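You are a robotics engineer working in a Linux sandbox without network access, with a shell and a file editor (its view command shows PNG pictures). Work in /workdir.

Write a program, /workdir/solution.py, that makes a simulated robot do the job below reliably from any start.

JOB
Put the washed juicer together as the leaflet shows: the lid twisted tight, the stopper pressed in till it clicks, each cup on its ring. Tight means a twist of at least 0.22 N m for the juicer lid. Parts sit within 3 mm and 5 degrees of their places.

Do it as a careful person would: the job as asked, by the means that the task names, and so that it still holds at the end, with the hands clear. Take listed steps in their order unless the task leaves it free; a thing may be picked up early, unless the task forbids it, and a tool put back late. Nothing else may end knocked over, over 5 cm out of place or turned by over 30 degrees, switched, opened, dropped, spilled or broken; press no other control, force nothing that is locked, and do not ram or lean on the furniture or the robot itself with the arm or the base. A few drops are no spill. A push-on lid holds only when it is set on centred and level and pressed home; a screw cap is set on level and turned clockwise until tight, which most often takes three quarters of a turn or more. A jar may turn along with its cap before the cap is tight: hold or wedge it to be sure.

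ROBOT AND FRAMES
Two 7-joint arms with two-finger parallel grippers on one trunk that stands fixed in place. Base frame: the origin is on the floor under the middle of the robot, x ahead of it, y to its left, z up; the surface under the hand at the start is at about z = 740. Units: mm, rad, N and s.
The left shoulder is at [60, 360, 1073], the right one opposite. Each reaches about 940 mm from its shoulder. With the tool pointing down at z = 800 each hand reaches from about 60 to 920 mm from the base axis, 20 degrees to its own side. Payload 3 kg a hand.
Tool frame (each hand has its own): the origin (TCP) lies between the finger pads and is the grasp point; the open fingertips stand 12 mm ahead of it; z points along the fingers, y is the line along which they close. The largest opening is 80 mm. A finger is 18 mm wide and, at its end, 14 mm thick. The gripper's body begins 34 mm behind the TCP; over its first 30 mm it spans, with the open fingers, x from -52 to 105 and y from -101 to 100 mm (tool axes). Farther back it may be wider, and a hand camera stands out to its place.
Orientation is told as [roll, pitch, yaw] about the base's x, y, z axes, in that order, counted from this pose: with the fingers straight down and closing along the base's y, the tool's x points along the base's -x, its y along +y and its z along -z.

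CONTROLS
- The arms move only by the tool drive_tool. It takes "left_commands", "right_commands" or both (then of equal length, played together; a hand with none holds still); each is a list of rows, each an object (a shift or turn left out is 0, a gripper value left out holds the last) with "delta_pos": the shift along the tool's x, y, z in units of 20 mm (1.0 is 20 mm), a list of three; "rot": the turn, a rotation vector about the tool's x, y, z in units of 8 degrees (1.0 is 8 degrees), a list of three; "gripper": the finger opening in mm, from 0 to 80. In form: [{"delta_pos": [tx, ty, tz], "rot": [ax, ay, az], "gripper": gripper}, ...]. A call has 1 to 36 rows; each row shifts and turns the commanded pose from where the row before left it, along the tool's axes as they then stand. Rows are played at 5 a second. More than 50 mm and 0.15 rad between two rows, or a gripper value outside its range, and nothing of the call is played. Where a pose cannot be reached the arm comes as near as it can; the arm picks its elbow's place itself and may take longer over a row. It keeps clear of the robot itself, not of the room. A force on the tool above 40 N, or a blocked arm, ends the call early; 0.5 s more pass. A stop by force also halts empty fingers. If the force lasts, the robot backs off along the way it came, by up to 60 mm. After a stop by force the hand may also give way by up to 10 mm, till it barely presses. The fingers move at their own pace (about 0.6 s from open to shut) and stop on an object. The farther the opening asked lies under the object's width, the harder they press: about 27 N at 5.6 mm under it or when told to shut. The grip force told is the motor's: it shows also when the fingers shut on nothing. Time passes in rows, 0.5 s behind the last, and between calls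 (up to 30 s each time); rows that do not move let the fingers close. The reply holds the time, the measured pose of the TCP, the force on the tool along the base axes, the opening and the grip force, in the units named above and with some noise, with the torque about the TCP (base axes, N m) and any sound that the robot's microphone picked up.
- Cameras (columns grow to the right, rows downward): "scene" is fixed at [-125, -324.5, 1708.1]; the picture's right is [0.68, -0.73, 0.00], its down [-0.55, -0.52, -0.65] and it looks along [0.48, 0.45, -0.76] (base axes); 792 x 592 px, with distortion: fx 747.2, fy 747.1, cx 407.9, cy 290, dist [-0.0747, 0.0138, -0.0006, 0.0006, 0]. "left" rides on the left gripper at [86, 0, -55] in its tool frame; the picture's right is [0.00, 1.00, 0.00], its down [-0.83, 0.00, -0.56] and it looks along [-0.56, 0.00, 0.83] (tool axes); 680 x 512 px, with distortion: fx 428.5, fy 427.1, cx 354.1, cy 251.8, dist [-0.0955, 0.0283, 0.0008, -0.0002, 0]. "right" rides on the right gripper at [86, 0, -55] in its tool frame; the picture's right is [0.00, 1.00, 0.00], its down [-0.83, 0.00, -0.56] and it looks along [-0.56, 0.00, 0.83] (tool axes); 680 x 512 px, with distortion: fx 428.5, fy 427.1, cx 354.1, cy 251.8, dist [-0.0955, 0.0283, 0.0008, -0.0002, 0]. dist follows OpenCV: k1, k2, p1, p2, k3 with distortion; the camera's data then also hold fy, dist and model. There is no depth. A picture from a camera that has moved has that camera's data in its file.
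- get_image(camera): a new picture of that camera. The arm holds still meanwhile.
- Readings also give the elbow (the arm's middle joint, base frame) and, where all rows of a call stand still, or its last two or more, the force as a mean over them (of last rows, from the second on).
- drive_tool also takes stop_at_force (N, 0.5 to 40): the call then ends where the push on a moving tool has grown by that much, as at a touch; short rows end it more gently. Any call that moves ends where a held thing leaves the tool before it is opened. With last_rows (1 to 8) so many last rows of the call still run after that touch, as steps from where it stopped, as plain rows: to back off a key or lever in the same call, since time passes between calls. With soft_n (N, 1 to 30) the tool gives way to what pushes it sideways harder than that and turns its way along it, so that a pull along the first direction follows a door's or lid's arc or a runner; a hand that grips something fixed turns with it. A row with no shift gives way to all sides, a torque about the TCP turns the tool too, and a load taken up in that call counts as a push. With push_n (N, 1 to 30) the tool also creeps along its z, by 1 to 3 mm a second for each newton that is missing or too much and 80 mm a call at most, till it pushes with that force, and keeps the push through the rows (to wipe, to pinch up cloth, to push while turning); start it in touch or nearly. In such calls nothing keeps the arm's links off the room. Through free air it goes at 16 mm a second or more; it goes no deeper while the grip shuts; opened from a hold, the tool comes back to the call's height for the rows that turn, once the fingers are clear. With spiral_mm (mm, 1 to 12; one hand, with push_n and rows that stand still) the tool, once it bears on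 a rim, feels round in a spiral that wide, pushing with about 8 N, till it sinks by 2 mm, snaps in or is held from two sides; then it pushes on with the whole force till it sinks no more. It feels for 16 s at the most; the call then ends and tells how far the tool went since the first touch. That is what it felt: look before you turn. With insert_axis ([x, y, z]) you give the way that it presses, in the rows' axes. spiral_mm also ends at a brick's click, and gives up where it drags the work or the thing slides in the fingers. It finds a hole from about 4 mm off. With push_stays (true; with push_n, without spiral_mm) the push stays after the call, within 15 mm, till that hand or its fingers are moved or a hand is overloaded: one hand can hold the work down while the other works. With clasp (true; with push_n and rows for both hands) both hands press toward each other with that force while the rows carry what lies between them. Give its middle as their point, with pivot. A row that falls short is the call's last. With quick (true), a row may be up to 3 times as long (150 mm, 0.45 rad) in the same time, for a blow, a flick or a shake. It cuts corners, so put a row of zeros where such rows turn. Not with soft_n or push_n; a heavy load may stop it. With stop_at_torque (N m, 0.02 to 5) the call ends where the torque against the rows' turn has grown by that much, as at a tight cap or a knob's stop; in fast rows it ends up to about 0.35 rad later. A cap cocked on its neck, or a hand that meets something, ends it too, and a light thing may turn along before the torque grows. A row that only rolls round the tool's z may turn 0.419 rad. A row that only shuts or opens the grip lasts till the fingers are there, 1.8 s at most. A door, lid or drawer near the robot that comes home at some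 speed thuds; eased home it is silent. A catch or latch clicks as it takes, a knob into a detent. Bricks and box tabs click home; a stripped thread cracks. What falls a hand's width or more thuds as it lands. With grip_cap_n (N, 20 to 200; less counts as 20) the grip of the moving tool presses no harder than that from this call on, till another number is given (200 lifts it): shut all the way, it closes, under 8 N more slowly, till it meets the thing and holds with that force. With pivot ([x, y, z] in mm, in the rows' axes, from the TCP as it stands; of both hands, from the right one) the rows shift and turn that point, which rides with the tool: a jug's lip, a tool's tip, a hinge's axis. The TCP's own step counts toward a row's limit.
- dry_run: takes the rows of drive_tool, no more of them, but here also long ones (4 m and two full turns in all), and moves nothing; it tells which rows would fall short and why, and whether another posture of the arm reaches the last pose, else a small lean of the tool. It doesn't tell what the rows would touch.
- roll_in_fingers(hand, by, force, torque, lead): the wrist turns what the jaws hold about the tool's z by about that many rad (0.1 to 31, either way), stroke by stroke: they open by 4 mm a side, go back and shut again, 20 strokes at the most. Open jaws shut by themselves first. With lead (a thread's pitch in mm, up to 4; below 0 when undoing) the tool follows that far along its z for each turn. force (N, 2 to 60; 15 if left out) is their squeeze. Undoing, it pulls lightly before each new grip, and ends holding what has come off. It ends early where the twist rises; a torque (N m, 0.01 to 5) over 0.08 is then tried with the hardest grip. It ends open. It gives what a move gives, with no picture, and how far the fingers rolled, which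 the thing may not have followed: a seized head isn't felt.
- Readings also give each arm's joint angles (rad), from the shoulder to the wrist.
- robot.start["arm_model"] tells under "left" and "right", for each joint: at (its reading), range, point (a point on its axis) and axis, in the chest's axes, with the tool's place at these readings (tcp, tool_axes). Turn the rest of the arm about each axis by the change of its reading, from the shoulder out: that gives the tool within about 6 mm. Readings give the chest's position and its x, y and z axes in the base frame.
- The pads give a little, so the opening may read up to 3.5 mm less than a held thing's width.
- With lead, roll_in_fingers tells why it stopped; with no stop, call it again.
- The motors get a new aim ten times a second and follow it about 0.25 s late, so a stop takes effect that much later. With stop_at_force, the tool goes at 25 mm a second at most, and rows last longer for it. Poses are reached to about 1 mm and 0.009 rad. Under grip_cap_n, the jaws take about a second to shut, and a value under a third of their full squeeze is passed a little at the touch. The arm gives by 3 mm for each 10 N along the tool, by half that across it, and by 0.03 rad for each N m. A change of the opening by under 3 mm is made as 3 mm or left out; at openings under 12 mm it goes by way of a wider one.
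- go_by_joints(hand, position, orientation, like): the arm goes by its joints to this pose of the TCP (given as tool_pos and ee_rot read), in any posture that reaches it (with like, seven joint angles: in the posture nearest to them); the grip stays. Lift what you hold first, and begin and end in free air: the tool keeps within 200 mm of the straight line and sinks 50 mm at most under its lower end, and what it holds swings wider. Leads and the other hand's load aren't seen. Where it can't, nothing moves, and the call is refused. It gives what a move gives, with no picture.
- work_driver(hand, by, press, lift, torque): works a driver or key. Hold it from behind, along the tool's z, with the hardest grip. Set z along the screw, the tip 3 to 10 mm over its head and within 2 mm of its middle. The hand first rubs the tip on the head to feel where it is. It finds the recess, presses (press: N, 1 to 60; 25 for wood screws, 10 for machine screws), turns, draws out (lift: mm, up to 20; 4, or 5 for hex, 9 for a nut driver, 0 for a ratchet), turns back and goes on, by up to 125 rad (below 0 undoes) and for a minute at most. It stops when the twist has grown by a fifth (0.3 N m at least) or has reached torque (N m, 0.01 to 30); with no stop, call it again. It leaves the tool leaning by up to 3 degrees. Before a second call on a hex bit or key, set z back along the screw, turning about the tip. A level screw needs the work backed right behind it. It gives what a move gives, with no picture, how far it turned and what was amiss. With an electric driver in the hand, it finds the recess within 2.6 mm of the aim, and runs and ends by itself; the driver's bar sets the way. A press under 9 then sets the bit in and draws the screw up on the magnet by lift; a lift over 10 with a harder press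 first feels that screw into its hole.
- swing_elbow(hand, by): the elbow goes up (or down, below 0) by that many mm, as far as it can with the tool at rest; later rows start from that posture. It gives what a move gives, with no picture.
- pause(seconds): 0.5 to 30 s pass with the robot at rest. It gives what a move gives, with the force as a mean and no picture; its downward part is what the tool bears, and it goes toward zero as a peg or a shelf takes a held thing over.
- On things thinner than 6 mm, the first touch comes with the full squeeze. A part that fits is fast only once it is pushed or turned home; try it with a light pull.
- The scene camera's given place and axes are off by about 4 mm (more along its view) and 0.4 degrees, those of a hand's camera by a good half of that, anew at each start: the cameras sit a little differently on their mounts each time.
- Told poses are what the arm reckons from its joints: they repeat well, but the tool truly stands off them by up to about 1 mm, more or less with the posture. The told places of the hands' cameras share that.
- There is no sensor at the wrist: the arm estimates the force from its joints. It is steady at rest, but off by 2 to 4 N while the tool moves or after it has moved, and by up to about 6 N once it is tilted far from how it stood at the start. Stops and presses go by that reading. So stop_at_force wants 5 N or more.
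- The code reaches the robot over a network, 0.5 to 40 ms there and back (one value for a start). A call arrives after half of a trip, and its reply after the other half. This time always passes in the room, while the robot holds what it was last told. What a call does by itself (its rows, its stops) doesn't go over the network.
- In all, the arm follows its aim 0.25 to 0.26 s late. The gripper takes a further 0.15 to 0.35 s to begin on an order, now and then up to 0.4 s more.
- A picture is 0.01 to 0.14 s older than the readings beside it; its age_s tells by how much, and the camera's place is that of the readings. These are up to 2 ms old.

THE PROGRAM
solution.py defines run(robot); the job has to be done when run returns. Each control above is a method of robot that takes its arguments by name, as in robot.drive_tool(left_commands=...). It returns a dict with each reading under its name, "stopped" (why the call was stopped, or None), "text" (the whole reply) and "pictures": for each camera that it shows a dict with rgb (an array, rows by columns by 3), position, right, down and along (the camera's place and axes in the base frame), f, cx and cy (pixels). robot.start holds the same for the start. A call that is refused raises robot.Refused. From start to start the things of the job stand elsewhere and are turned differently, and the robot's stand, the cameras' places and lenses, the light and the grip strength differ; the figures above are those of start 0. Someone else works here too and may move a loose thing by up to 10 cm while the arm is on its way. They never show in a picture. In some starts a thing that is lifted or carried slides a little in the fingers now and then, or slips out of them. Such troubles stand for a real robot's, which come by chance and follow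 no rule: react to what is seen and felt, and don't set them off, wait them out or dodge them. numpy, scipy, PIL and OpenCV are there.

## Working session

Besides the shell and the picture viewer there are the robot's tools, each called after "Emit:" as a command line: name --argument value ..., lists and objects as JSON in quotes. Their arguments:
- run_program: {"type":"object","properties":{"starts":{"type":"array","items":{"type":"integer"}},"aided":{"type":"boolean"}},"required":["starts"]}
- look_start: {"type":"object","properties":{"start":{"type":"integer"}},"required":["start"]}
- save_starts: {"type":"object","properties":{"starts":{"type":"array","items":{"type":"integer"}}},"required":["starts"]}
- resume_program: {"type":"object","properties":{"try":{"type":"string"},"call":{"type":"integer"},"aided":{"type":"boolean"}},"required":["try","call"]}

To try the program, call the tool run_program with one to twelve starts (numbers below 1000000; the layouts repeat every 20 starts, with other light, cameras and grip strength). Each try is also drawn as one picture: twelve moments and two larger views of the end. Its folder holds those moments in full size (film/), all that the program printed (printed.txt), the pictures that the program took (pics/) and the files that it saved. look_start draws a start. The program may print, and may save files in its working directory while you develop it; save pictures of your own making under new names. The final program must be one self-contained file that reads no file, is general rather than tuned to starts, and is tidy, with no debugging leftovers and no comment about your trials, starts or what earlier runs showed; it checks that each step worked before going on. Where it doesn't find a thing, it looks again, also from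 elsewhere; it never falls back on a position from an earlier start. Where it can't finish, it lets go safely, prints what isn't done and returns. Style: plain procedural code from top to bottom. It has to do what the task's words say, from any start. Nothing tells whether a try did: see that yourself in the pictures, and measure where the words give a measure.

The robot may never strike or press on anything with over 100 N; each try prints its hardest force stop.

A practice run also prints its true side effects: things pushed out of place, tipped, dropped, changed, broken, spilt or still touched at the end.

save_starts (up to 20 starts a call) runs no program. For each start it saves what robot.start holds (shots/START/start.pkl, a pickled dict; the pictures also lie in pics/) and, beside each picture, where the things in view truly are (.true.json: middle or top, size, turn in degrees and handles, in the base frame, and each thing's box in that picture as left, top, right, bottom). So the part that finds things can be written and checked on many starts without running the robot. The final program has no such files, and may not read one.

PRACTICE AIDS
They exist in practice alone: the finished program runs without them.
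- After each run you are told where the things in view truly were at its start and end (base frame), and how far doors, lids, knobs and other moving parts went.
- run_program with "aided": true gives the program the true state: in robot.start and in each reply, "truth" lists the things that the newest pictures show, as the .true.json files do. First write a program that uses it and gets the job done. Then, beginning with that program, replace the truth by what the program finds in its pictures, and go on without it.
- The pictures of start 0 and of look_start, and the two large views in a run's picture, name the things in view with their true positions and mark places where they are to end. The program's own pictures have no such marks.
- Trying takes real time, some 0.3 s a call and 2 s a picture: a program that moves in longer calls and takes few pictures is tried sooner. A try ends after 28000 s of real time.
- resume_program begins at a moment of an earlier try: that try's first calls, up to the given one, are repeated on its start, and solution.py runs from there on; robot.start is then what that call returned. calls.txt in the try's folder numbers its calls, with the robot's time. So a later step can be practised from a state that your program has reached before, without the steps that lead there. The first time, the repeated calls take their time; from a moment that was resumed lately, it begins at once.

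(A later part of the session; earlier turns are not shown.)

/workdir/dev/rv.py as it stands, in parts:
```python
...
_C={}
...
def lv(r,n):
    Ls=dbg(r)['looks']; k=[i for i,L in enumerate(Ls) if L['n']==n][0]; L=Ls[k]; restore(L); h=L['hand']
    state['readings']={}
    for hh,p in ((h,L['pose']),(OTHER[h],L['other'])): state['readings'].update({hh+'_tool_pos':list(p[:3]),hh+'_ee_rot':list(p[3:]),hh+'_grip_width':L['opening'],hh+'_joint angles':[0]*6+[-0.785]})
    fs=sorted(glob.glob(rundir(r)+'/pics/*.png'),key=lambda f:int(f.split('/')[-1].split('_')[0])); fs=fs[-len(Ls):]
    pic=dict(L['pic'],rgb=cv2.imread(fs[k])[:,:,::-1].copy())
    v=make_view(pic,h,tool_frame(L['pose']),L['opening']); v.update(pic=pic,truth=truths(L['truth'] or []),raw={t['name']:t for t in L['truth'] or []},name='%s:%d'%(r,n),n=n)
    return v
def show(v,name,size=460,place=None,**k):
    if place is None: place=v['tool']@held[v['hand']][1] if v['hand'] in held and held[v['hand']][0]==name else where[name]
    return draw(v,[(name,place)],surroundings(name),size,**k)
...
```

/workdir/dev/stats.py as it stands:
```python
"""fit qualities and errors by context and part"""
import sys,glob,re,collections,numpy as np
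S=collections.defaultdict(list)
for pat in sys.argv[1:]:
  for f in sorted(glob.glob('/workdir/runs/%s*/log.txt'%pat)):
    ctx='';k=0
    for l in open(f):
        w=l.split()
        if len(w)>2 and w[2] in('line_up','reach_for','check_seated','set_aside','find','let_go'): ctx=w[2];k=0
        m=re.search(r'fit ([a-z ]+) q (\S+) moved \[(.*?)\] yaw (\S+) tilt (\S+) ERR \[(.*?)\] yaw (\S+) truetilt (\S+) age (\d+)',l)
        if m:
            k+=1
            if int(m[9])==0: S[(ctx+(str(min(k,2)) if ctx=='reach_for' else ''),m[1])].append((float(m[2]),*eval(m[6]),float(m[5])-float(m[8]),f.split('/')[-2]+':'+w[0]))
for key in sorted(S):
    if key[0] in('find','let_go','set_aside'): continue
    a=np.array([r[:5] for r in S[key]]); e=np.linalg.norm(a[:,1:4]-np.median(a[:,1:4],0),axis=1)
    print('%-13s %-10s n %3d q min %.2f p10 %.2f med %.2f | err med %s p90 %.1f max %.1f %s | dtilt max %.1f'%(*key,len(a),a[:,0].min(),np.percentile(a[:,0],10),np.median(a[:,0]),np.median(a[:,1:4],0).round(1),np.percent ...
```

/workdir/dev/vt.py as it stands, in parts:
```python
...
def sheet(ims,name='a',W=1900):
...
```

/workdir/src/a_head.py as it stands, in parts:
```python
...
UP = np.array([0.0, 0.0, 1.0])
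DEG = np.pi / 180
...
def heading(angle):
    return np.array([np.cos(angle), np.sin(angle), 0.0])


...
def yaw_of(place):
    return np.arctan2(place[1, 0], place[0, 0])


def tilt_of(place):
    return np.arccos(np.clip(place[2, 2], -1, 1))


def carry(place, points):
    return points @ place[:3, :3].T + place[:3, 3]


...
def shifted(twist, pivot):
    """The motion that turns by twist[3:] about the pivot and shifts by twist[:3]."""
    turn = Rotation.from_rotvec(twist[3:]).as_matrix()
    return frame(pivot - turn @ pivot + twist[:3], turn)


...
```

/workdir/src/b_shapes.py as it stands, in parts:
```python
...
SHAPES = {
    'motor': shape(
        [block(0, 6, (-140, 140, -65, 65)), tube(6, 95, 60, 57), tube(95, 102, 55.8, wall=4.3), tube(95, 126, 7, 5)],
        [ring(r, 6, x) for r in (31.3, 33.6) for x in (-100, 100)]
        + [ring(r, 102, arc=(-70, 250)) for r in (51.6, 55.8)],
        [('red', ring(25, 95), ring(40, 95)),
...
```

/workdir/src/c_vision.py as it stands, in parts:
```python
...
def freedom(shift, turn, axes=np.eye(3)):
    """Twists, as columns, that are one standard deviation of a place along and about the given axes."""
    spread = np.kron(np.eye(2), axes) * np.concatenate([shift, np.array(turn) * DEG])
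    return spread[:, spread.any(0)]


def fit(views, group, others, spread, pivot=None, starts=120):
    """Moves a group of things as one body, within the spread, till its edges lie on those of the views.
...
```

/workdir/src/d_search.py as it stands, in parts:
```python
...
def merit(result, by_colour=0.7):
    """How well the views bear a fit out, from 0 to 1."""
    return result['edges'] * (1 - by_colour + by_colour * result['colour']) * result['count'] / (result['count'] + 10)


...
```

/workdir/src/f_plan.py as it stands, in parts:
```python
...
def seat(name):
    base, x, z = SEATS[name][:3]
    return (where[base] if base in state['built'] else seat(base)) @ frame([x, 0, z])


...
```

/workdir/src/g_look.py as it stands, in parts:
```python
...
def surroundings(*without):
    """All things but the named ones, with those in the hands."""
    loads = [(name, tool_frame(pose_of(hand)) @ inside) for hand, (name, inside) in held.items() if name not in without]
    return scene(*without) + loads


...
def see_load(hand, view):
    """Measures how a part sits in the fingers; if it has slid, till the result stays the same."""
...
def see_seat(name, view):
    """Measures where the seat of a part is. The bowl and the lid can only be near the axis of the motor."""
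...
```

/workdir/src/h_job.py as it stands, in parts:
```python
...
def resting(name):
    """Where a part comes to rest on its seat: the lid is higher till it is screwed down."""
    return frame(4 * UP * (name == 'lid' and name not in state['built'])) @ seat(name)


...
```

```bash
cd /workdir && sed -n 196,228p runs/038_start207/log.txt | cut -c1-330; for f in runs/03[3-8]*/log.txt; do grep -m1 -H 'stops so far' $f | cut -c1-250; done; sed -n 363,420p runs/038_start205/log.txt | cut -c1-200
```

```text
 164  211.1 lower left seal
 165  212.2      . l 1 [510.0, 45.3, 917.8] [-0.2, 0.1, -2.0] F [0.4, -0.1, -0.4] Tz -0.27 w 33.3 5.6 el 43 ey 310 q13 [0.03, 0.58]  
 166  212.9      . l 1 [510.6, 44.8, 918.8] [-0.4, -0.4, -2.0] F [-0.3, 0.4, -0.1] Tz -0.23 w 33.3 5.4 el 43 ey 310 q13 [0.03, 0.58]  
 167  214.6      . l 6 [510.3, 45.3, 888.6] [-0.8, -0.1, -1.5] F [-0.2, -0.7, 0.3] Tz 0.03 w 33.3 5.2 el 52 ey 308 q13 [0.05, 0.55]  
 167  214.6 line_up left seal
 168  214.6    fit seal q 0.41 moved [0.1, -0.1, -0.0] yaw -0.0 tilt 0.3 ERR [2.0, 0.1, -1.1] yaw 0.0 truetilt 0 age 0
 168  214.6    fit motor q 0.59 moved [-0.1, -0.0, 0.9] yaw -0.1 tilt 0.0 ERR [-0.1, 0.0, 0.9] yaw -0.2 truetilt 0 age 0
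 169  215.6      . l 1 [510.2, 45.3, 888.4] [-0.4, -0.3, -2.1] F [-0.1, -1.7, 0.0] Tz -0.1 w 33.3 5.4 el 52 ey 308 q13 [0.06, 0.55]  
 170  216.3      . l 1 [509.5, 44.2, 889.2] [-0.4, -0.3, -2.0] F [0.1, 0.0, -1.0] Tz -0.15 w 33.3 5.3 el 51 ey 307 q13 [0.06, 0.55]  
 171  217.6      . l 4 [510.6, 45.6, 880.8] [-0.8, 0.0, -2.0] F [0.5, 0.8, -0.1] Tz -0.32 w 33.3 5.6 el 55 ey 308 q13 [0.06, 0.55]  
 172  219.5      . l 7 [510.4, 45.5, 865.1] [-0.3, -0.2, -1.5] F [-1.6, 0.4, 0.6] Tz -0.24 w 35.2 19.7 el 58 ey 305 q13 [0.08, 0.52]  
 173  221.4      . l 7 [510.1, 45.3, 855.4] [-0.3, -0.2, -2.1] F [0.4, 0.3, 0.7] Tz -0.04 w 35.2 19.6 el 60 ey 303 q13 [0.09, 0.5]  stopped in row 7 (left hand): the force on the tool changed by as much as was asked; the commanded pose now lies on the row's line, as far along as th
 174  222.8      . l 3 [510.4, 45.5, 852.4] [-0.8, 0.0, -2.0] F [-0.5, 0.1, 0.8] Tz -0.03 w 35.2 19.9 el 60 ey 303 q13 [0.09, 0.5]  stopped in row 3 (left hand): the force on the tool changed by as much as was asked; the commanded pose now lies on the row's line, as far along as th
 174  222.8 let_go left
 175  224.5      . l 1 [510.4, 45.4, 852.4] [-0.7, 0.0, -2.0] F [-0.9, 0.2, 0.2] Tz -0.05 w 40.6 0.0 el 60 ey 303 q13 [0.09, 0.5]  
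 176  227.6      . l 5 [510.6, 44.9, 918.3] [-0.7, 0.0, -2.0] F [0.3, 0.5, -2.0] Tz -0.21 w 40.6 0.1 el 43 ey 310 q13 [0.04, 0.57]  
 176  227.6 check_seated left seal
 177  227.6    fit motor q 0.61 moved [-0.2, -0.1, 0.9] yaw -0.0 tilt 0.0 ERR [-0.3, -0.1, 0.9] yaw -0.2 truetilt 0 age 0
 177  227.6    fit seal q 0.73 moved [-0.2, 0.7, 0.3] yaw 0.0 tilt 0.0 ERR [0.5, -0.4, -0.4] yaw 0.0 truetilt 0 age 0
 177  227.6 ===== press_seal cpu 91
 177  227.6 press_seal
 178  229.1      . l 1 [509.9, 44.9, 917.9] [-0.7, 0.0, -2.0] F [0.1, 0.2, -2.4] Tz -0.26 w 21.4 0.0 el 43 ey 310 q13 [0.04, 0.57]  
 178  229.1 touch_top left seal
 178  229.1 travel left
 180  230.2      . l 3 [511.4, 45.2, 917.7] [-0.2, 0.0, -17.2] F [-0.4, 1.0, -0.3] Tz -0.05 w 21.4 0.1 el 46 ey 312 q13 [0.01, 0.6]  
 181  231.0      . l 1 [511.9, 44.7, 884.7] [0.3, -0.1, -17.1] F [-1.1, -0.4, 1.1] Tz -0.11 w 21.4 0.0 el 55 ey 308 q13 [0.05, 0.56]  
 182  231.7      . l 1 [512.0, 45.0, 870.9] [-0.1, 0.1, -17.1] F [0.4, 0.6, 1.5] Tz 0.01 w 21.4 0.1 el 58 ey 307 q13 [0.06, 0.54]  
 183  232.4      . l 1 [512.0, 44.9, 870.9] [0.0, 0.1, -17.0] F [0.4, 0.0, 1.5] Tz 0.0 w 21.4 0.1 el 58 ey 307 q13 [0.06, 0.54]  
 184  234.2      . l 7 [511.4, 44.8, 860.3] [0.0, 0.1, -17.0] F [-0.2, 0.3, -0.1] Tz -0.2 w 21.4 0.0 el 61 ey 305 q13 [0.07, 0.53]  stops so far: 1, the hardest at 40 N | stopped in row 7 (left hand): the force on the tool passed its limit at 40 N (the readings are from after the s
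 185  235.2      . l 3 [511.4, 44.7, 860.3] [0.0, 0.1, -17.0] F [0.1, 0.4, -0.7] Tz -0.25 w 21.4 0.0 el 61 ey 305 q13 [0.07, 0.53]  stops so far: 1, the hardest at 40 N | stopped in row 2 (left hand): the force on the tool changed by as much as was asked; the commanded pose now lie
 186  236.1      . l 2 [511.7, 44.5, 860.2] [0.0, 0.0, -17.0] F [-1.8, 1.6, 6.3] Tz -0.25 w 21.4 0.0 el 61 ey 305 q13 [0.07, 0.52]  stops so far: 1, the hardest at 40 N
 187  237.8      . l 6 [511.3, 44.9, 917.5] [0.0, 0.1, -17.0] F [-0.1, -0.3, -1.5] Tz -0.17 w 21.4 0.1 el 45 ey 310 q13 [0.02, 0.59]  stops so far: 1, the hardest at 40 N
 187  237.8 ===== put_on cage cpu 91
runs/038_start207/log.txt: 184  234.2      . l 7 [511.4, 44.8, 860.3] [0.0, 0.1, -17.0] F [-0.2, 0.3, -0.1] Tz -0.2 w 21.4 0.0 el 61 ey 305 q13 [0.07, 0.53]  stops so far: 1, the hardest at 40 N | stopped in row 7 (left hand): the force on the tool p
 284  350.9 line_up right auger
 285  350.9    fit auger q 0.35 moved [-5.0, 0.1, 0.4] yaw 0.0 tilt 1.4 ERR [-3.3, 0.4, 1.7] yaw 0.0 truetilt 5 age 0
 285  350.9    fit auger q 0.36 moved [-0.2, 0.0, 0.1] yaw 0.0 tilt 1.4 ERR [-3.5, 0.4, 1.8] yaw 0.0 truetilt 5 age 0
 285  350.9    fit motor q 0.67 moved [-1.1, 0.1, 0.2] yaw -0.0 tilt 0.0 ERR [-1.2, -0.5, 0.2] yaw 0.0 truetilt 0 age 0
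 285  350.9 lower right auger
 286  352.1      . r 1 [627.2, -21.9, 1004.6] [0.1, -1.2, -0.4] F [-1.1, -1.9, -1.9] Tz -0.01 w 21.3 32.2 el 32 ey -287 q13 [0.23, 0.35]  
 287  352.8      . r 1 [627.7, -21.0, 1005.5] [0.3, -1.9, 0.1] F [-0.9, -0.1, -1.0] Tz 0.0 w 21.3 32.0 el 32 ey -287 q13 [0.23, 0.35]  
 288  355.7      . r 12 [627.8, -21.5, 950.1] [-0.1, -1.6, 0.1] F [0.2, -1.7, 2.1] Tz -0.06 w 21.3 31.4 el 41 ey -285 q13 [0.22, 0.37]  
 288  355.7 line_up right auger
 289  355.7    fit auger q 0.34 moved [-0.2, -0.0, 0.1] yaw 0.0 tilt 0.1 ERR [-3.0, 0.2, 2.4] yaw 0.0 truetilt 4 age 0
 289  355.7    fit motor q 0.68 moved [0.1, 0.1, 0.2] yaw 0.0 tilt 0.0 ERR [-1.0, -0.5, 0.2] yaw 0.0 truetilt 0 age 0
 290  356.8      . r 1 [627.3, -21.4, 949.2] [-0.1, -1.6, 0.1] F [-0.1, -2.1, 0.2] Tz -0.09 w 21.3 32.0 el 41 ey -285 q13 [0.22, 0.37]  
 291  357.5      . r 1 [627.8, -20.8, 950.0] [-0.1, -1.6, 0.1] F [-1.2, -0.6, -0.3] Tz -0.1 w 21.3 32.1 el 41 ey -285 q13 [0.22, 0.37]  
 292  358.9      . r 4 [627.6, -21.2, 941.5] [-0.1, -1.6, 0.1] F [0.3, -2.0, 1.7] Tz 0.03 w 21.3 32.2 el 41 ey -284 q13 [0.22, 0.37]  
 293  360.8      . r 7 [628.0, -20.7, 927.8] [-0.2, -1.8, -0.3] F [-1.8, -1.5, 5.6] Tz 0.01 w 21.3 32.1 el 42 ey -282 q13 [0.23, 0.36]  
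 293  360.8 turn_in_auger right
 294  361.9      . r 3 [627.2, -21.3, 927.4] [0.1, -2.3, -3.7] F [-1.2, -0.2, 3.3] Tz 0.16 w 21.3 32.0 el 41 ey -282 q13 [0.23, 0.35]  
 295  363.1      . r 5 [627.0, -21.3, 927.3] [0.1, -2.3, -3.5] F [-0.7, -0.3, 2.5] Tz 0.19 w 21.3 32.0 el 41 ey -282 q13 [0.23, 0.35]  stopped in row 3 (right hand): the force on the tool changed by a
 296  364.2      . r 5 [626.9, -21.1, 927.3] [0.0, -2.2, -3.6] F [0.8, -2.2, 0.9] Tz 0.15 w 21.3 32.0 el 40 ey -281 q13 [0.24, 0.34]  stopped in row 3 (right hand): the force on the tool changed by as
 297  365.3      . r 3 [628.3, -21.7, 949.2] [0.1, -2.2, -4.4] F [-0.3, -0.4, -1.8] Tz -0.12 w 21.3 32.0 el 38 ey -283 q13 [0.23, 0.35]  
 297  365.3 line_up right auger
 298  365.3    fit auger q 0.31 moved [-0.1, 0.3, 0.0] yaw 0.0 tilt 0.7 ERR [-3.4, 0.5, 1.5] yaw 0.0 truetilt 4 age 0
 298  365.3    fit motor q 0.66 moved [0.0, 0.1, 0.0] yaw -0.1 tilt 0.0 ERR [-1.0, -0.4, 0.0] yaw -0.0 truetilt 0 age 0
 299  366.3      . r 1 [627.4, -21.0, 949.7] [-0.3, -1.0, -0.1] F [1.4, -1.3, -1.0] Tz -0.03 w 21.3 32.2 el 40 ey -284 q13 [0.22, 0.36]  
 300  367.0      . r 1 [628.2, -21.4, 950.4] [-0.1, -1.7, 0.3] F [1.0, -2.0, -0.5] Tz -0.01 w 21.3 32.5 el 40 ey -285 q13 [0.22, 0.36]  
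 301  368.3      . r 4 [628.1, -21.1, 940.6] [-0.1, -1.7, -0.2] F [1.5, -1.7, -0.4] Tz 0.04 w 21.3 32.5 el 40 ey -283 q13 [0.23, 0.36]  
 302  370.0      . r 6 [627.7, -20.7, 927.0] [-0.4, -1.5, 0.2] F [0.0, -0.6, 2.7] Tz 0.07 w 21.3 32.0 el 41 ey -281 q13 [0.23, 0.35]  
 303  371.3      . r 5 [628.2, -20.6, 925.7] [-0.4, -1.6, 0.3] F [0.1, 0.5, 1.0] Tz 0.1 w 21.3 31.9 el 41 ey -281 q13 [0.23, 0.35]  stopped in row 4 (right hand): the force on the tool changed by as m
 304  372.4      . r 4 [627.9, -20.6, 925.2] [-0.4, -1.6, 0.3] F [1.0, -0.7, 0.3] Tz 0.11 w 21.3 31.7 el 41 ey -281 q13 [0.23, 0.35]  stopped in row 3 (right hand): the force on the tool changed by as
 305  373.6      . r 3 [628.1, -21.4, 949.4] [-0.4, -1.5, 0.2] F [-1.5, -1.3, -3.3] Tz -0.12 w 21.3 31.8 el 39 ey -283 q13 [0.23, 0.35]  
 305  373.6 line_up right auger
 306  373.6    fit auger q 0.32 moved [-0.1, -0.1, 0.1] yaw 0.0 tilt 0.3 ERR [-4.0, 0.3, 1.8] yaw 0.0 truetilt 4 age 0
 306  373.6    fit motor q 0.68 moved [0.0, -0.0, 0.2] yaw 0.0 tilt 0.0 ERR [-1.0, -0.4, 0.2] yaw -0.0 truetilt 0 age 0
 307  374.7      . r 1 [627.3, -20.6, 949.9] [-0.4, -1.5, 0.2] F [0.0, -1.1, -1.8] Tz -0.09 w 21.3 31.8 el 39 ey -283 q13 [0.23, 0.36]  
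 308  375.4      . r 1 [626.8, -21.6, 949.6] [0.1, -1.8, -0.3] F [0.6, -0.5, 0.1] Tz -0.05 w 21.3 32.0 el 39 ey -284 q13 [0.22, 0.36]  
 309  376.7      . r 4 [625.9, -21.2, 941.1] [0.0, -1.7, 0.2] F [-0.4, -1.0, -0.5] Tz 0.02 w 21.3 32.3 el 39 ey -283 q13 [0.23, 0.35]  
 310  378.6      . r 7 [627.0, -20.9, 926.4] [-0.3, -1.5, 0.2] F [1.1, -0.7, 1.4] Tz 0.04 w 21.3 31.6 el 41 ey -281 q13 [0.24, 0.34]  
 311  380.0      . r 4 [626.4, -20.7, 922.6] [-0.4, -1.6, -0.2] F [0.1, -1.0, 2.0] Tz 0.04 w 21.3 32.6 el 41 ey -280 q13 [0.24, 0.34]  stopped in row 4 (right hand): the force on the tool changed by a
 312  381.1      . r 3 [626.4, -20.9, 922.6] [-0.1, -1.6, -0.1] F [-1.0, -0.2, 0.9] Tz 0.07 w 21.3 32.2 el 41 ey -280 q13 [0.24, 0.34]  stopped in row 3 (right hand): the force on the tool changed by 
 313  382.2      . r 3 [627.3, -21.7, 949.6] [-0.1, -1.6, -0.1] F [0.7, -1.4, -3.3] Tz 0.0 w 21.3 31.9 el 38 ey -283 q13 [0.23, 0.35]  
 313  382.2 line_up right auger
 314  382.2    fit auger q 0.35 moved [0.8, -0.1, -0.2] yaw 0.0 tilt 0.3 ERR [-3.1, 0.0, 1.8] yaw 0.0 truetilt 3 age 0
 314  382.2    fit motor q 0.68 moved [-0.1, 0.2, 0.1] yaw 0.0 tilt 0.0 ERR [-1.1, -0.2, 0.1] yaw 0.0 truetilt 0 age 0
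 315  383.4      . r 1 [627.9, -20.6, 950.1] [-0.1, -1.5, -0.1] F [0.2, -0.8, -1.6] Tz 0.02 w 21.3 32.5 el 38 ey -283 q13 [0.23, 0.35]  
 316  384.1      . r 1 [629.1, -20.5, 949.0] [-0.5, -1.3, 0.2] F [-0.5, -1.5, -1.4] Tz 0.01 w 21.3 31.9 el 38 ey -282 q13 [0.24, 0.35]  
 317  385.2      . r 3 [629.2, -20.7, 942.3] [-0.4, -1.3, 0.2] F [-0.5, -0.6, -1.1] Tz -0.01 w 21.3 32.2 el 39 ey -281 q13 [0.24, 0.35]  
 318  387.5      . r 7 [628.0, -21.0, 927.1] [0.0, -1.5, -0.2] F [0.0, -1.5, 2.9] Tz -0.07 w 21.3 32.1 el 41 ey -281 q13 [0.24, 0.34]  stopped in row 7 (right hand): the force on the tool changed by a
 319  388.8      . r 5 [628.9, -20.9, 926.1] [0.0, -1.6, -0.2] F [-1.1, -1.4, 0.3] Tz -0.03 w 21.3 31.5 el 39 ey -280 q13 [0.24, 0.34]  stopped in row 4 (right hand): the force on the tool changed by 
 320  389.9      . r 4 [629.0, -20.4, 926.1] [-0.4, -1.4, -0.1] F [1.8, -1.4, 1.9] Tz -0.01 w 21.3 32.1 el 39 ey -279 q13 [0.24, 0.34]  stopped in row 3 (right hand): the force on the tool changed by 
 321  391.1      . r 3 [628.7, -21.4, 949.3] [-0.4, -1.3, -0.2] F [1.3, -0.9, -1.8] Tz -0.05 w 21.3 31.7 el 38 ey -282 q13 [0.24, 0.34]  
 321  391.1 line_up right auger
 322  391.1    fit auger q 0.31 moved [-1.2, 0.2, 0.3] yaw 0.0 tilt 0.5 ERR [-3.8, 0.3, 1.8] yaw 0.0 truetilt 5 age 0
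 322  391.1    fit motor q 0.67 moved [0.0, 0.1, 0.1] yaw -0.1 tilt 0.0 ERR [-1.1, -0.1, 0.1] yaw -0.1 truetilt 0 age 0
 323  392.2      . r 1 [625.6, -20.8, 949.6] [-0.3, -2.0, 0.3] F [1.3, -1.5, -0.7] Tz 0.06 w 21.3 32.0 el 38 ey -283 q13 [0.24, 0.34]  
 324  393.5      . r 4 [625.5, -20.7, 941.7] [-0.3, -1.8, 0.3] F [0.3, -0.6, 0.6] Tz 0.01 w 21.3 31.9 el 39 ey -282 q13 [0.24, 0.34]  
 325  395.4      . r 7 [626.8, -20.5, 925.5] [-0.7, -1.6, -0.2] F [-1.0, -1.1, 0.6] Tz -0.02 w 21.3 31.6 el 38 ey -278 q13 [0.25, 0.33]  
 326  396.8      . r 4 [626.2, -20.7, 922.7] [-0.5, -1.8, -0.1] F [0.6, -0.6, 1.7] Tz 0.06 w 21.3 32.1 el 40 ey -279 q13 [0.25, 0.33]  stopped in row 4 (right hand): the force on the tool changed by a
 327  398.0      . r 3 [626.1, -21.3, 922.5] [0.1, -1.7, 0.4] F [-0.7, -1.2, 0.6] Tz 0.09 w 21.3 32.4 el 40 ey -280 q13 [0.24, 0.33]  stopped in row 3 (right hand): the force on the tool changed by as
```

```bash
cd /workdir && cat dev/rv.py; cat dev/t42.py; python dev/stats.py 037 038
```

```text
"""views from a logged run"""
import vt
from vt import *
exec(''.join(open(f).read() for f in sorted(glob.glob('/workdir/src/[e-z]_*.py'))), vars(vt))
from vt import *
_C={}
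def rundir(r): return glob.glob('/workdir/runs/%s*'%r)[0]
def dbg(r):
    if r not in _C: _C[r]=pickle.load(open(rundir(r)+'/dbg.pkl','rb'))
    return _C[r]
def restore(L):
    import copy
    where.clear(); where.update(copy.deepcopy(L['where'])); held.clear(); held.update(copy.deepcopy(L['held'])); mount.clear(); mount.update(L['mount']); state.update(copy.deepcopy(L['state']))
def lv(r,n):
    Ls=dbg(r)['looks']; k=[i for i,L in enumerate(Ls) if L['n']==n][0]; L=Ls[k]; restore(L); h=L['hand']
    state['readings']={}
    for hh,p in ((h,L['pose']),(OTHER[h],L['other'])): state['readings'].update({hh+'_tool_pos':list(p[:3]),hh+'_ee_rot':list(p[3:]),hh+'_grip_width':L['opening'],hh+'_joint angles':[0]*6+[-0.785]})
    fs=sorted(glob.glob(rundir(r)+'/pics/*.png'),key=lambda f:int(f.split('/')[-1].split('_')[0])); fs=fs[-len(Ls):]
    pic=dict(L['pic'],rgb=cv2.imread(fs[k])[:,:,::-1].copy())
    v=make_view(pic,h,tool_frame(L['pose']),L['opening']); v.update(pic=pic,truth=truths(L['truth'] or []),raw={t['name']:t for t in L['truth'] or []},name='%s:%d'%(r,n),n=n)
    return v
def show(v,name,size=460,place=None,**k):
    if place is None: place=v['tool']@held[v['hand']][1] if v['hand'] in held and held[v['hand']][0]==name else where[name]
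    return draw(v,[(name,place)],surroundings(name),size,**k)
def plain(v,size=620):
    im=(255*(undist(v)/255.)**0.75).astype(np.uint8)[::-1,::-1,::-1]; im=cv2.resize(im,None,fx=size/680,fy=size/680); cv2.putText(im,v['name'],(3,14),0,0.5,(0,255,255),1); return im
from rv import *
ims=[]
for a in sys.argv[2:]:
    r,n=a.split(':'); v=lv(r,int(n)); h=v['hand']; name=sys.argv[1]
    ims.append(show(v,name,600)); see_load(h,v); ims.append(show(v,name,600))
sheet(ims,W=1900)
check_seated  auger      n   9 q min 0.52 p10 0.54 med 0.61 | err med [0.  0.  0.2] p90 1.2 max 2.3 038_start205:263 | dtilt max 3.8
check_seated  bowl       n  56 q min 0.29 p10 0.44 med 0.55 | err med [-0.1 -0.4  0.2] p90 1.8 max 2.2 038_start206:415 | dtilt max 0.4
check_seated  cage       n   8 q min 0.61 p10 0.62 med 0.67 | err med [-0.   0.  -0.1] p90 0.7 max 1.1 038_start211:205 | dtilt max 0.3
check_seated  gate       n   8 q min 0.66 p10 0.68 med 0.69 | err med [-0.  -0.4  0.2] p90 1.4 max 1.6 038_start210:420 | dtilt max 0.6
check_seated  hopper     n   8 q min 0.80 p10 0.81 med 0.83 | err med [-0.2  0.   0.6] p90 0.8 max 1.3 038_start205:554 | dtilt max 0.2
check_seated  juice cup  n   8 q min 0.78 p10 0.79 med 0.82 | err med [ 0.  -0.1  0. ] p90 0.8 max 0.9 038_start209:605 | dtilt max 0.1
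check_seated  lid        n  32 q min 0.47 p10 0.48 med 0.55 | err med [-0.6  0.1  0.6] p90 1.3 max 1.9 038_start210:559 | dtilt max 0.5
check_seated  motor      n  41 q min 0.40 p10 0.48 med 0.61 | err med [-0.2 -0.2  0.7] p90 1.1 max 1.8 038_start205:617 | dtilt max 0.0
check_seated  pulp cup   n   8 q min 0.61 p10 0.65 med 0.71 | err med [ 0.1  0.1 -0.5] p90 0.7 max 0.8 038_start207:622 | dtilt max 0.3
check_seated  pusher     n   8 q min 0.61 p10 0.61 med 0.69 | err med [0.4 0.  0.2] p90 1.0 max 1.4 038_start210:559 | dtilt max 0.8
check_seated  seal       n   8 q min 0.69 p10 0.69 med 0.73 | err med [ 0.6 -0.1 -0.4] p90 1.6 max 1.8 038_start210:166 | dtilt max 2.6
check_seated  stopper    n   8 q min 0.64 p10 0.65 med 0.67 | err med [-0.  -1.2  0.3] p90 1.0 max 1.0 038_start210:461 | dtilt max 0.2
check_seated  strainer   n   8 q min 0.69 p10 0.70 med 0.71 | err med [-0.2  0.1  0.4] p90 0.8 max 1.1 038_start210:241 | dtilt max 0.3
line_up       auger      n  23 q min 0.31 p10 0.32 med 0.42 | err med [-0.1  0.2  0.5] p90 3.6 max 4.1 038_start205:306 | dtilt max 4.5
line_up       bowl       n  97 q min 0.43 p10 0.53 med 0.59 | err med [-0.1 -0.1  0.2] p90 1.3 max 2.1 038_start209:377 | dtilt max 0.8
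line_up       cage       n  16 q min 0.51 p10 0.52 med 0.56 | err med [0.4 0.1 0. ] p90 0.9 max 1.6 038_start210:203 | dtilt max 0.7
line_up       gate       n  16 q min 0.67 p10 0.68 med 0.71 | err med [ 0.  -0.6  0.3] p90 1.3 max 1.5 038_start207:420 | dtilt max 0.9
line_up       hopper     n  16 q min 0.67 p10 0.70 med 0.80 | err med [ 0.   0.1 -0.1] p90 1.1 max 1.4 038_start207:553 | dtilt max 0.5
line_up       juice cup  n  16 q min 0.50 p10 0.63 med 0.67 | err med [ 0.   0.2 -0.4] p90 0.9 max 1.0 038_start210:615 | dtilt max 0.5
line_up       lid        n  48 q min 0.40 p10 0.44 med 0.57 | err med [-0.4  0.   0.7] p90 1.2 max 2.2 038_start205:353 | dtilt max 0.7
line_up       motor      n  87 q min 0.33 p10 0.38 med 0.60 | err med [-0.1 -0.2  0.7] p90 1.2 max 1.9 038_start205:606 | dtilt max 0.0
line_up       pulp cup   n  16 q min 0.37 p10 0.46 med 0.65 | err med [ 0.  -0.4 -0.4] p90 0.9 max 1.6 038_start205:611 | dtilt max 0.4
line_up       pusher     n  16 q min 0.52 p10 0.54 med 0.59 | err med [0.5 0.2 0.2] p90 1.4 max 2.0 038_start206:503 | dtilt max 0.9
line_up       seal       n  16 q min 0.41 p10 0.41 med 0.47 | err med [ 1.3  0.1 -0.8] p90 1.2 max 1.5 038_start210:158 | dtilt max 1.9
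line_up       stopper    n  16 q min 0.46 p10 0.47 med 0.55 | err med [-0.2 -0.6  0.7] p90 0.9 max 1.1 038_start211:428 | dtilt max 0.7
line_up       strainer   n  16 q min 0.58 p10 0.61 med 0.67 | err med [-0.6  0.1  0.4] p90 1.1 max 1.5 038_start210:234 | dtilt max 0.8
reach_for1    auger      n  13 q min 0.33 p10 0.49 med 0.60 | err med [-0.1  0.1  0.1] p90 0.9 max 2.2 038_start205:275 | dtilt max 5.0
reach_for1    bowl       n  10 q min 0.06 p10 0.42 med 0.61 | err med [-0.   0.1  0. ] p90 8.7 max 77.6 038_start211:76 | dtilt max 0.0
reach_for1    cage       n   8 q min 0.55 p10 0.56 med 0.65 | err med [ 0.3 -0.2  0.3] p90 1.1 max 1.6 038_start210:188 | dtilt max 0.0
reach_for1    gate       n  14 q min 0.72 p10 0.75 med 0.78 | err med [-0.4  0.1  0.4] p90 1.2 max 1.6 038_start210:75 | dtilt max 0.0
reach_for1    hopper     n   9 q min 0.85 p10 0.87 med 0.88 | err med [-0.2  0.1  0.5] p90 1.3 max 1.5 038_start207:535 | dtilt max 0.0
reach_for1    juice cup  n   8 q min 0.68 p10 0.71 med 0.76 | err med [ 0.  -0.4 -0.3] p90 1.0 max 1.5 038_start210:602 | dtilt max 0.0
reach_for1    lid        n  16 q min 0.54 p10 0.54 med 0.58 | err med [-0.2 -0.2  0.6] p90 1.1 max 1.3 038_start205:336 | dtilt max 0.0
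reach_for1    pulp cup   n   8 q min 0.66 p10 0.72 med 0.85 | err med [-0.  -0.  -0.2] p90 0.9 max 1.4 038_start210:566 | dtilt max 0.0
reach_for1    pusher     n   8 q min 0.60 p10 0.60 med 0.63 | err med [-0.   0.2  0. ] p90 0.9 max 1.0 038_start207:567 | dtilt max 0.0
reach_for1    seal       n  12 q min 0.75 p10 0.77 med 0.83 | err med [ 0.4 -0.1 -0.2] p90 1.0 max 1.2 038_start205:137 | dtilt max 0.0
reach_for1    stopper    n   9 q min 0.57 p10 0.64 med 0.69 | err med [-0.1  0.3  0.3] p90 1.7 max 2.2 038_start207:473 | dtilt max 0.0
reach_for1    strainer   n   8 q min 0.54 p10 0.55 med 0.78 | err med [-0.3 -0.2  0.5] p90 1.0 max 1.2 038_start206:221 | dtilt max 0.0
reach_for2    auger      n  13 q min 0.03 p10 0.11 med 0.51 | err med [0.1 0.  0.1] p90 62.7 max 78.8 038_start210:257 | dtilt max 5.7
reach_for2    bowl       n   8 q min 0.43 p10 0.49 med 0.60 | err med [ 0.2  0.2 -0.2] p90 1.2 max 1.3 038_start211:96 | dtilt max 0.0
reach_for2    cage       n   8 q min 0.44 p10 0.49 med 0.52 | err med [0.2 0.  0.9] p90 1.0 max 1.2 038_start210:191 | dtilt max 0.0
reach_for2    gate       n  14 q min 0.64 p10 0.71 med 0.77 | err med [-0.3 -0.   0.4] p90 1.3 max 2.1 038_start210:397 | dtilt max 0.0
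reach_for2    hopper     n   9 q min 0.80 p10 0.81 med 0.85 | err med [-0.1  0.   0.4] p90 1.4 max 1.5 038_start205:508 | dtilt max 0.0
reach_for2    juice cup  n   8 q min 0.65 p10 0.66 med 0.77 | err med [ 0.  -0.4 -0.3] p90 0.9 max 1.5 038_start210:605 | dtilt max 0.0
reach_for2    lid        n  16 q min 0.55 p10 0.56 med 0.64 | err med [-0.2 -0.   0.6] p90 1.1 max 1.2 038_start210:328 | dtilt max 0.0
reach_for2    pulp cup   n   8 q min 0.72 p10 0.73 med 0.75 | err med [-0.  -0.   0.1] p90 0.8 max 1.3 038_start210:569 | dtilt max 0.0
reach_for2    pusher     n   8 q min 0.56 p10 0.57 med 0.64 | err med [-0.2  0.   0.4] p90 1.0 max 1.1 038_start207:570 | dtilt max 0.0
reach_for2    seal       n  12 q min 0.01 p10 0.44 med 0.75 | err med [ 0.3 -0.2  0.4] p90 1.2 max 76.1 038_start204:182 | dtilt max 0.0
reach_for2    stopper    n   9 q min 0.63 p10 0.63 med 0.69 | err med [-0.1  0.3  0.6] p90 1.4 max 1.6 038_start207:476 | dtilt max 0.0
reach_for2    strainer   n   8 q min 0.64 p10 0.65 med 0.67 | err med [-0.4  0.   0.4] p90 1.0 max 1.2 038_start204:286 | dtilt max 0.0
```

```bash
cd /workdir/dev && export OMP_NUM_THREADS=1 OPENBLAS_NUM_THREADS=1 && cat > t60.py <<'E'
from rv import *
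ims=[]
for a in sys.argv[1:]:
    r,n=a.split(':'); v=lv(r,int(n)); name='auger'
    if held: 
        ims.append(show(v,name,460)); see_load(v['hand'],v); ims.append(show(v,name,460))
    else:
        see_seat(name,v); ideal=seat(name)
        res=[fit([v],[(name,ideal)],surroundings(name),s,carry(ideal,SHAPES[name]['middle'])) for s in [freedom([1.2,1.2,.7],[.5,.5,0]),freedom([4,4,5],[5,5,0])]]
        print(a,[(round(merit(x,.45),2),round(x['edges'],2),x['count'],round(tilt_of(x['motion'])/DEG,1)) for x in res])
        for x in res: ims.append(show(v,name,460,place=x['motion']@ideal))
sheet(ims,W=1900)
E
python t60.py 038_start205:263 038_start205:275 038_start205:278 038_start205:285 038_start205:289 038_start205:255; sed -n '/^def draw/,/^def /p' vt.py
```

```text
038_start205:263 [(np.float64(0.59), np.float64(0.69), 59, np.float64(0.2)), (np.float64(0.7), np.float64(0.83), 56, np.float64(3.8))]
038_start205:275 [(np.float64(0.59), np.float64(0.71), 51, np.float64(0.2)), (np.float64(0.69), np.float64(0.85), 50, np.float64(3.3))]
038_start205:278 [(np.float64(0.49), np.float64(0.66), 49, np.float64(0.1)), (np.float64(0.53), np.float64(0.72), 49, np.float64(2.5))]
def draw(v,group,others=[],size=460,edges=True,gain=0.7,full=False):
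    m=expected(v,group,others,np.zeros(3)); im=(255*(undist(v)/255.)**gain).astype(np.uint8)[:,:,::-1]
    pts=m['pixels']
    if len(pts)==0 or full: lo=np.zeros(2,int); hi=v['size']
    else: lo=np.maximum(pts.min(0)-14,0).astype(int); hi=np.minimum(pts.max(0)+14,v['size']).astype(int)
    k=size/max(hi-lo)
    im=cv2.resize(im[lo[1]:hi[1],lo[0]:hi[0]],None,fx=k,fy=k,interpolation=cv2.INTER_CUBIC)
    if edges:
        for p in ((v['points']-lo+.5)*k).astype(int):
            if 0<=p[0]<im.shape[1] and 0<=p[1]<im.shape[0]: im[p[1],p[0]]=(255,255,0)
    if len(pts):
        ap=misses(m,np.zeros((1,6)))[1][0]/m['slack']
        for p,a in zip((pts-lo+.5)*k-.5,ap): cv2.circle(im,(int(p[0]*8),int(p[1]*8)),9,(0,255,0) if a<1.2 else (255,0,255),-1,cv2.LINE_AA,3)
    im=im[::-1,::-1].copy(); cv2.putText(im,v['name'],(3,14),0,0.5,(0,255,255),1)
    return im
def sheet(ims,name='a',W=1900):
```

View /workdir/pics/a.png

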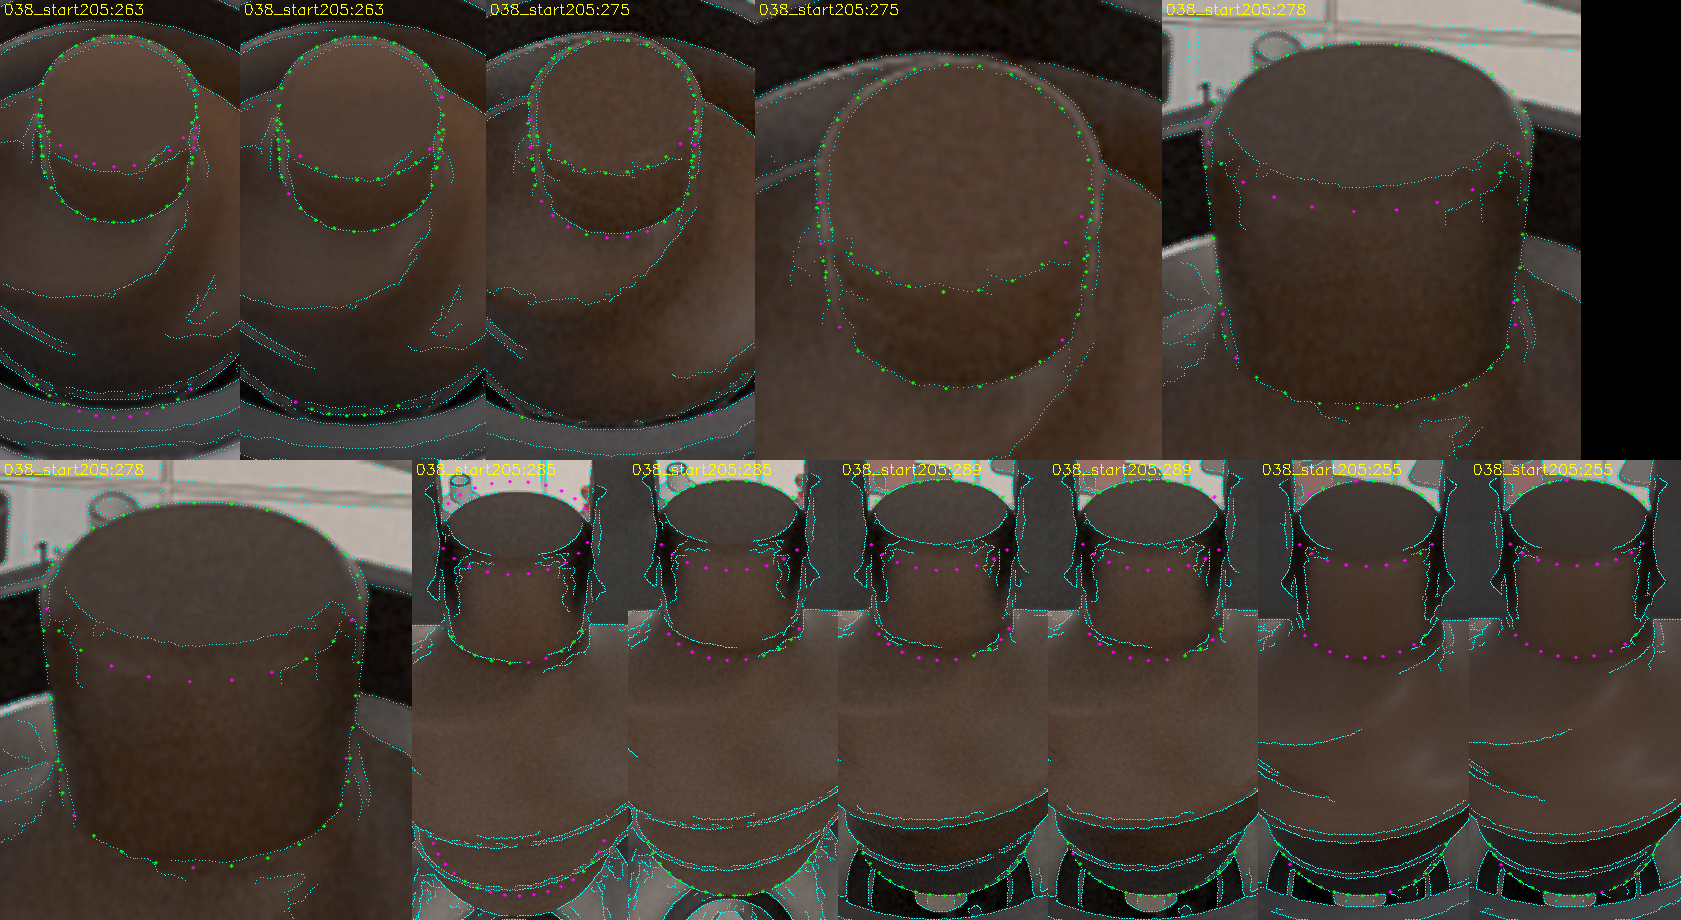

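```bash
cd /workdir/dev && export OMP_NUM_THREADS=1 OPENBLAS_NUM_THREADS=1 && cat > t61.py <<'E'
from rv import *
import re,collections
S=collections.defaultdict(list)
for d in sorted(glob.glob('/workdir/runs/%s*'%sys.argv[1])):
    r=d.split('/')[-1]; L=open(d+'/log.txt').read().split('\n')
    for i,l in enumerate(L):
        m=re.match(r'\s*(\d+)\s+\S+ check_seated (\w+) (.*)',l)
        if not m: continue
        name=m[3]; v=lv(r,int(m[1])+1); see_seat(name,v); ideal=resting(name); mid=carry(ideal,SHAPES[name]['middle'])
        turn=2.0*bool(SHAPES[name]['period']); h=heading(yaw_of(v['tool'])); side=np.cross(UP,h); row=[]
        for tw in ([0]*6,[*(4*h),0,0,0],[*(-4*h),0,0,0],[*(4*side),0,0,0],[0,0,-4,0,0,0],[0,0,-9,0,0,0],[0,0,-3,*(7*DEG*side)],[0,0,-3,*(-7*DEG*side)],[0,0,-3,*(7*DEG*h)]):
            p=shifted(np.array(tw,float),mid)@ideal
            res=[fit([v],[(name,p)],surroundings(name),s,mid) for s in [freedom([1.2,1.2,.7],[.5,.5,turn]),freedom([4,4,5],[5,5,2*turn])]]
            row.append([merit(x,.45) for x in res]+[np.linalg.norm((res[0]['motion']@p-p)[:3,3]),res[0]['count']])
        S[name].append(row)
    _C.clear() if '_C' in globals() else None
np.set_printoptions(precision=2,suppress=True,linewidth=200)
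for name,a in S.items():
    a=np.array(a); print(name,'count',np.median(a[:,0,3])); print('  narrow med',np.median(a[...,0],0),'max',a[...,0].max(0),'min0 %.2f'%a[:,0,0].min()); print('  gain   med',np.median(a[...,1]-a[...,0],0),'max0 %.2f'%(a[:,0,1]-a[:,0,0]).max(),'moved',np.median(a[...,2],0))
E
time python t61.py 038
```

```text
bowl count 504.0
  narrow med [0.5  0.5  0.5  0.5  0.47 0.32 0.39 0.34 0.33] max [0.69 0.69 0.69 0.69 0.7  0.37 0.48 0.36 0.41] min0 0.47
  gain   med [-0.   -0.03 -0.02 -0.02  0.01  0.12  0.07  0.11  0.15] max0 0.00 moved [0.61 4.17 3.63 3.89 2.85 3.06 1.18 1.9  1.3 ]
seal count 81.0
  narrow med [0.73 0.73 0.73 0.73 0.57 0.31 0.48 0.5  0.5 ] max [0.75 0.75 0.74 0.74 0.62 0.34 0.5  0.58 0.54] min0 0.63
  gain   med [0.01 0.01 0.01 0.01 0.17 0.43 0.25 0.25 0.24] max0 0.13 moved [0.72 3.66 4.02 3.91 2.47 0.86 2.19 0.99 2.08]
cage count 473.0
  narrow med [0.67 0.67 0.67 0.67 0.66 0.31 0.39 0.34 0.36] max [0.75 0.75 0.75 0.75 0.74 0.35 0.49 0.43 0.43] min0 0.61
  gain   med [ 0.   -0.    0.   -0.    0.    0.33  0.15  0.3   0.26] max0 0.00 moved [1.02 4.7  3.32 4.31 3.18 1.92 1.91 2.91 2.33]
strainer count 277.5
  narrow med [0.71 0.72 0.71 0.72 0.7  0.4  0.5  0.41 0.43] max [0.74 0.74 0.74 0.74 0.73 0.43 0.5  0.45 0.47] min0 0.68
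  gain   med [ 0.   -0.    0.   -0.01  0.02  0.3   0.21  0.3   0.28] max0 0.00 moved [0.94 3.91 3.92 4.22 4.17 1.36 2.92 3.29 2.8 ]
auger count 58.0
  narrow med [0.6  0.59 0.61 0.58 0.56 0.49 0.49 0.54 0.47] max [0.66 0.65 0.65 0.63 0.62 0.59 0.63 0.61 0.6 ] min0 0.52
  gain   med [0.06 0.09 0.06 0.09 0.08 0.2  0.09 0.09 0.1 ] max0 0.09 moved [0.73 3.75 3.16 3.87 1.8  3.73 3.83 1.24 3.06]
lid count 561.5
  narrow med [0.61 0.61 0.6  0.61 0.6  0.42 0.41 0.43 0.37] max [0.65 0.65 0.65 0.65 0.64 0.47 0.45 0.49 0.4 ] min0 0.51
  gain   med [-0.   -0.   -0.01 -0.05  0.01  0.03  0.15  0.16  0.18] max0 0.00 moved [0.58 3.94 3.92 4.26 3.81 1.08 2.56 1.22 1.23]
gate count 102.0
  narrow med [0.69 0.71 0.68 0.65 0.65 0.4  0.34 0.53 0.59] max [0.73 0.74 0.71 0.7  0.66 0.4  0.43 0.61 0.61] min0 0.66
  gain   med [0.06 0.04 0.08 0.1  0.11 0.37 0.41 0.22 0.17] max0 0.08 moved [1.09 2.54 4.43 2.4  2.57 1.99 2.51 3.47 1.65]
stopper count 65.0
  narrow med [0.67 0.71 0.59 0.66 0.2  0.26 0.4  0.38 0.26] max [0.69 0.72 0.63 0.69 0.41 0.28 0.45 0.4  0.4 ] min0 0.64
  gain   med [0.05 0.02 0.12 0.06 0.52 0.45 0.32 0.34 0.47] max0 0.07 moved [1.58 3.14 3.74 4.25 1.97 0.68 3.44 1.52 1.92]
hopper count 309.5
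  narrow med [0.83 0.83 0.83 0.83 0.82 0.36 0.41 0.4  0.37] max [0.85 0.85 0.85 0.85 0.85 0.36 0.43 0.44 0.41] min0 0.80
  gain   med [ 0.    0.   -0.    0.    0.    0.47  0.41  0.42  0.45] max0 0.00 moved [0.8  3.92 4.09 4.04 3.96 0.87 1.98 2.77 1.67]
pusher count 106.0
  narrow med [0.7  0.69 0.7  0.7  0.67 0.32 0.55 0.56 0.42] max [0.71 0.71 0.72 0.72 0.7  0.6  0.59 0.6  0.54] min0 0.61
  gain   med [0.02 0.03 0.02 0.02 0.05 0.36 0.17 0.16 0.27] max0 0.07 moved [1.87 5.5  1.99 4.04 3.11 0.83 3.68 0.87 2.49]
pulp cup count 171.0
  narrow med [0.71 0.72 0.71 0.71 0.66 0.46 0.45 0.29 0.38] max [0.81 0.81 0.81 0.81 0.77 0.54 0.58 0.55 0.47] min0 0.61
  gain   med [ 0.   -0.04  0.   -0.05  0.05  0.16  0.13  0.4   0.25] max0 0.01 moved [0.79 3.85 4.16 4.34 3.22 1.24 3.12 3.03 2.86]
juice cup count 265.0
  narrow med [0.82 0.82 0.82 0.82 0.8  0.42 0.41 0.37 0.4 ] max [0.84 0.84 0.84 0.84 0.83 0.49 0.43 0.58 0.45] min0 0.78
  gain   med [ 0.   -0.07 -0.05 -0.05  0.01  0.17  0.13  0.26  0.21] max0 0.00 moved [0.91 4.11 4.01 4.01 4.32 2.   3.6  3.47 3.31]
real	2m8.741s
user	2m8.726s
sys	0m0.575s
```

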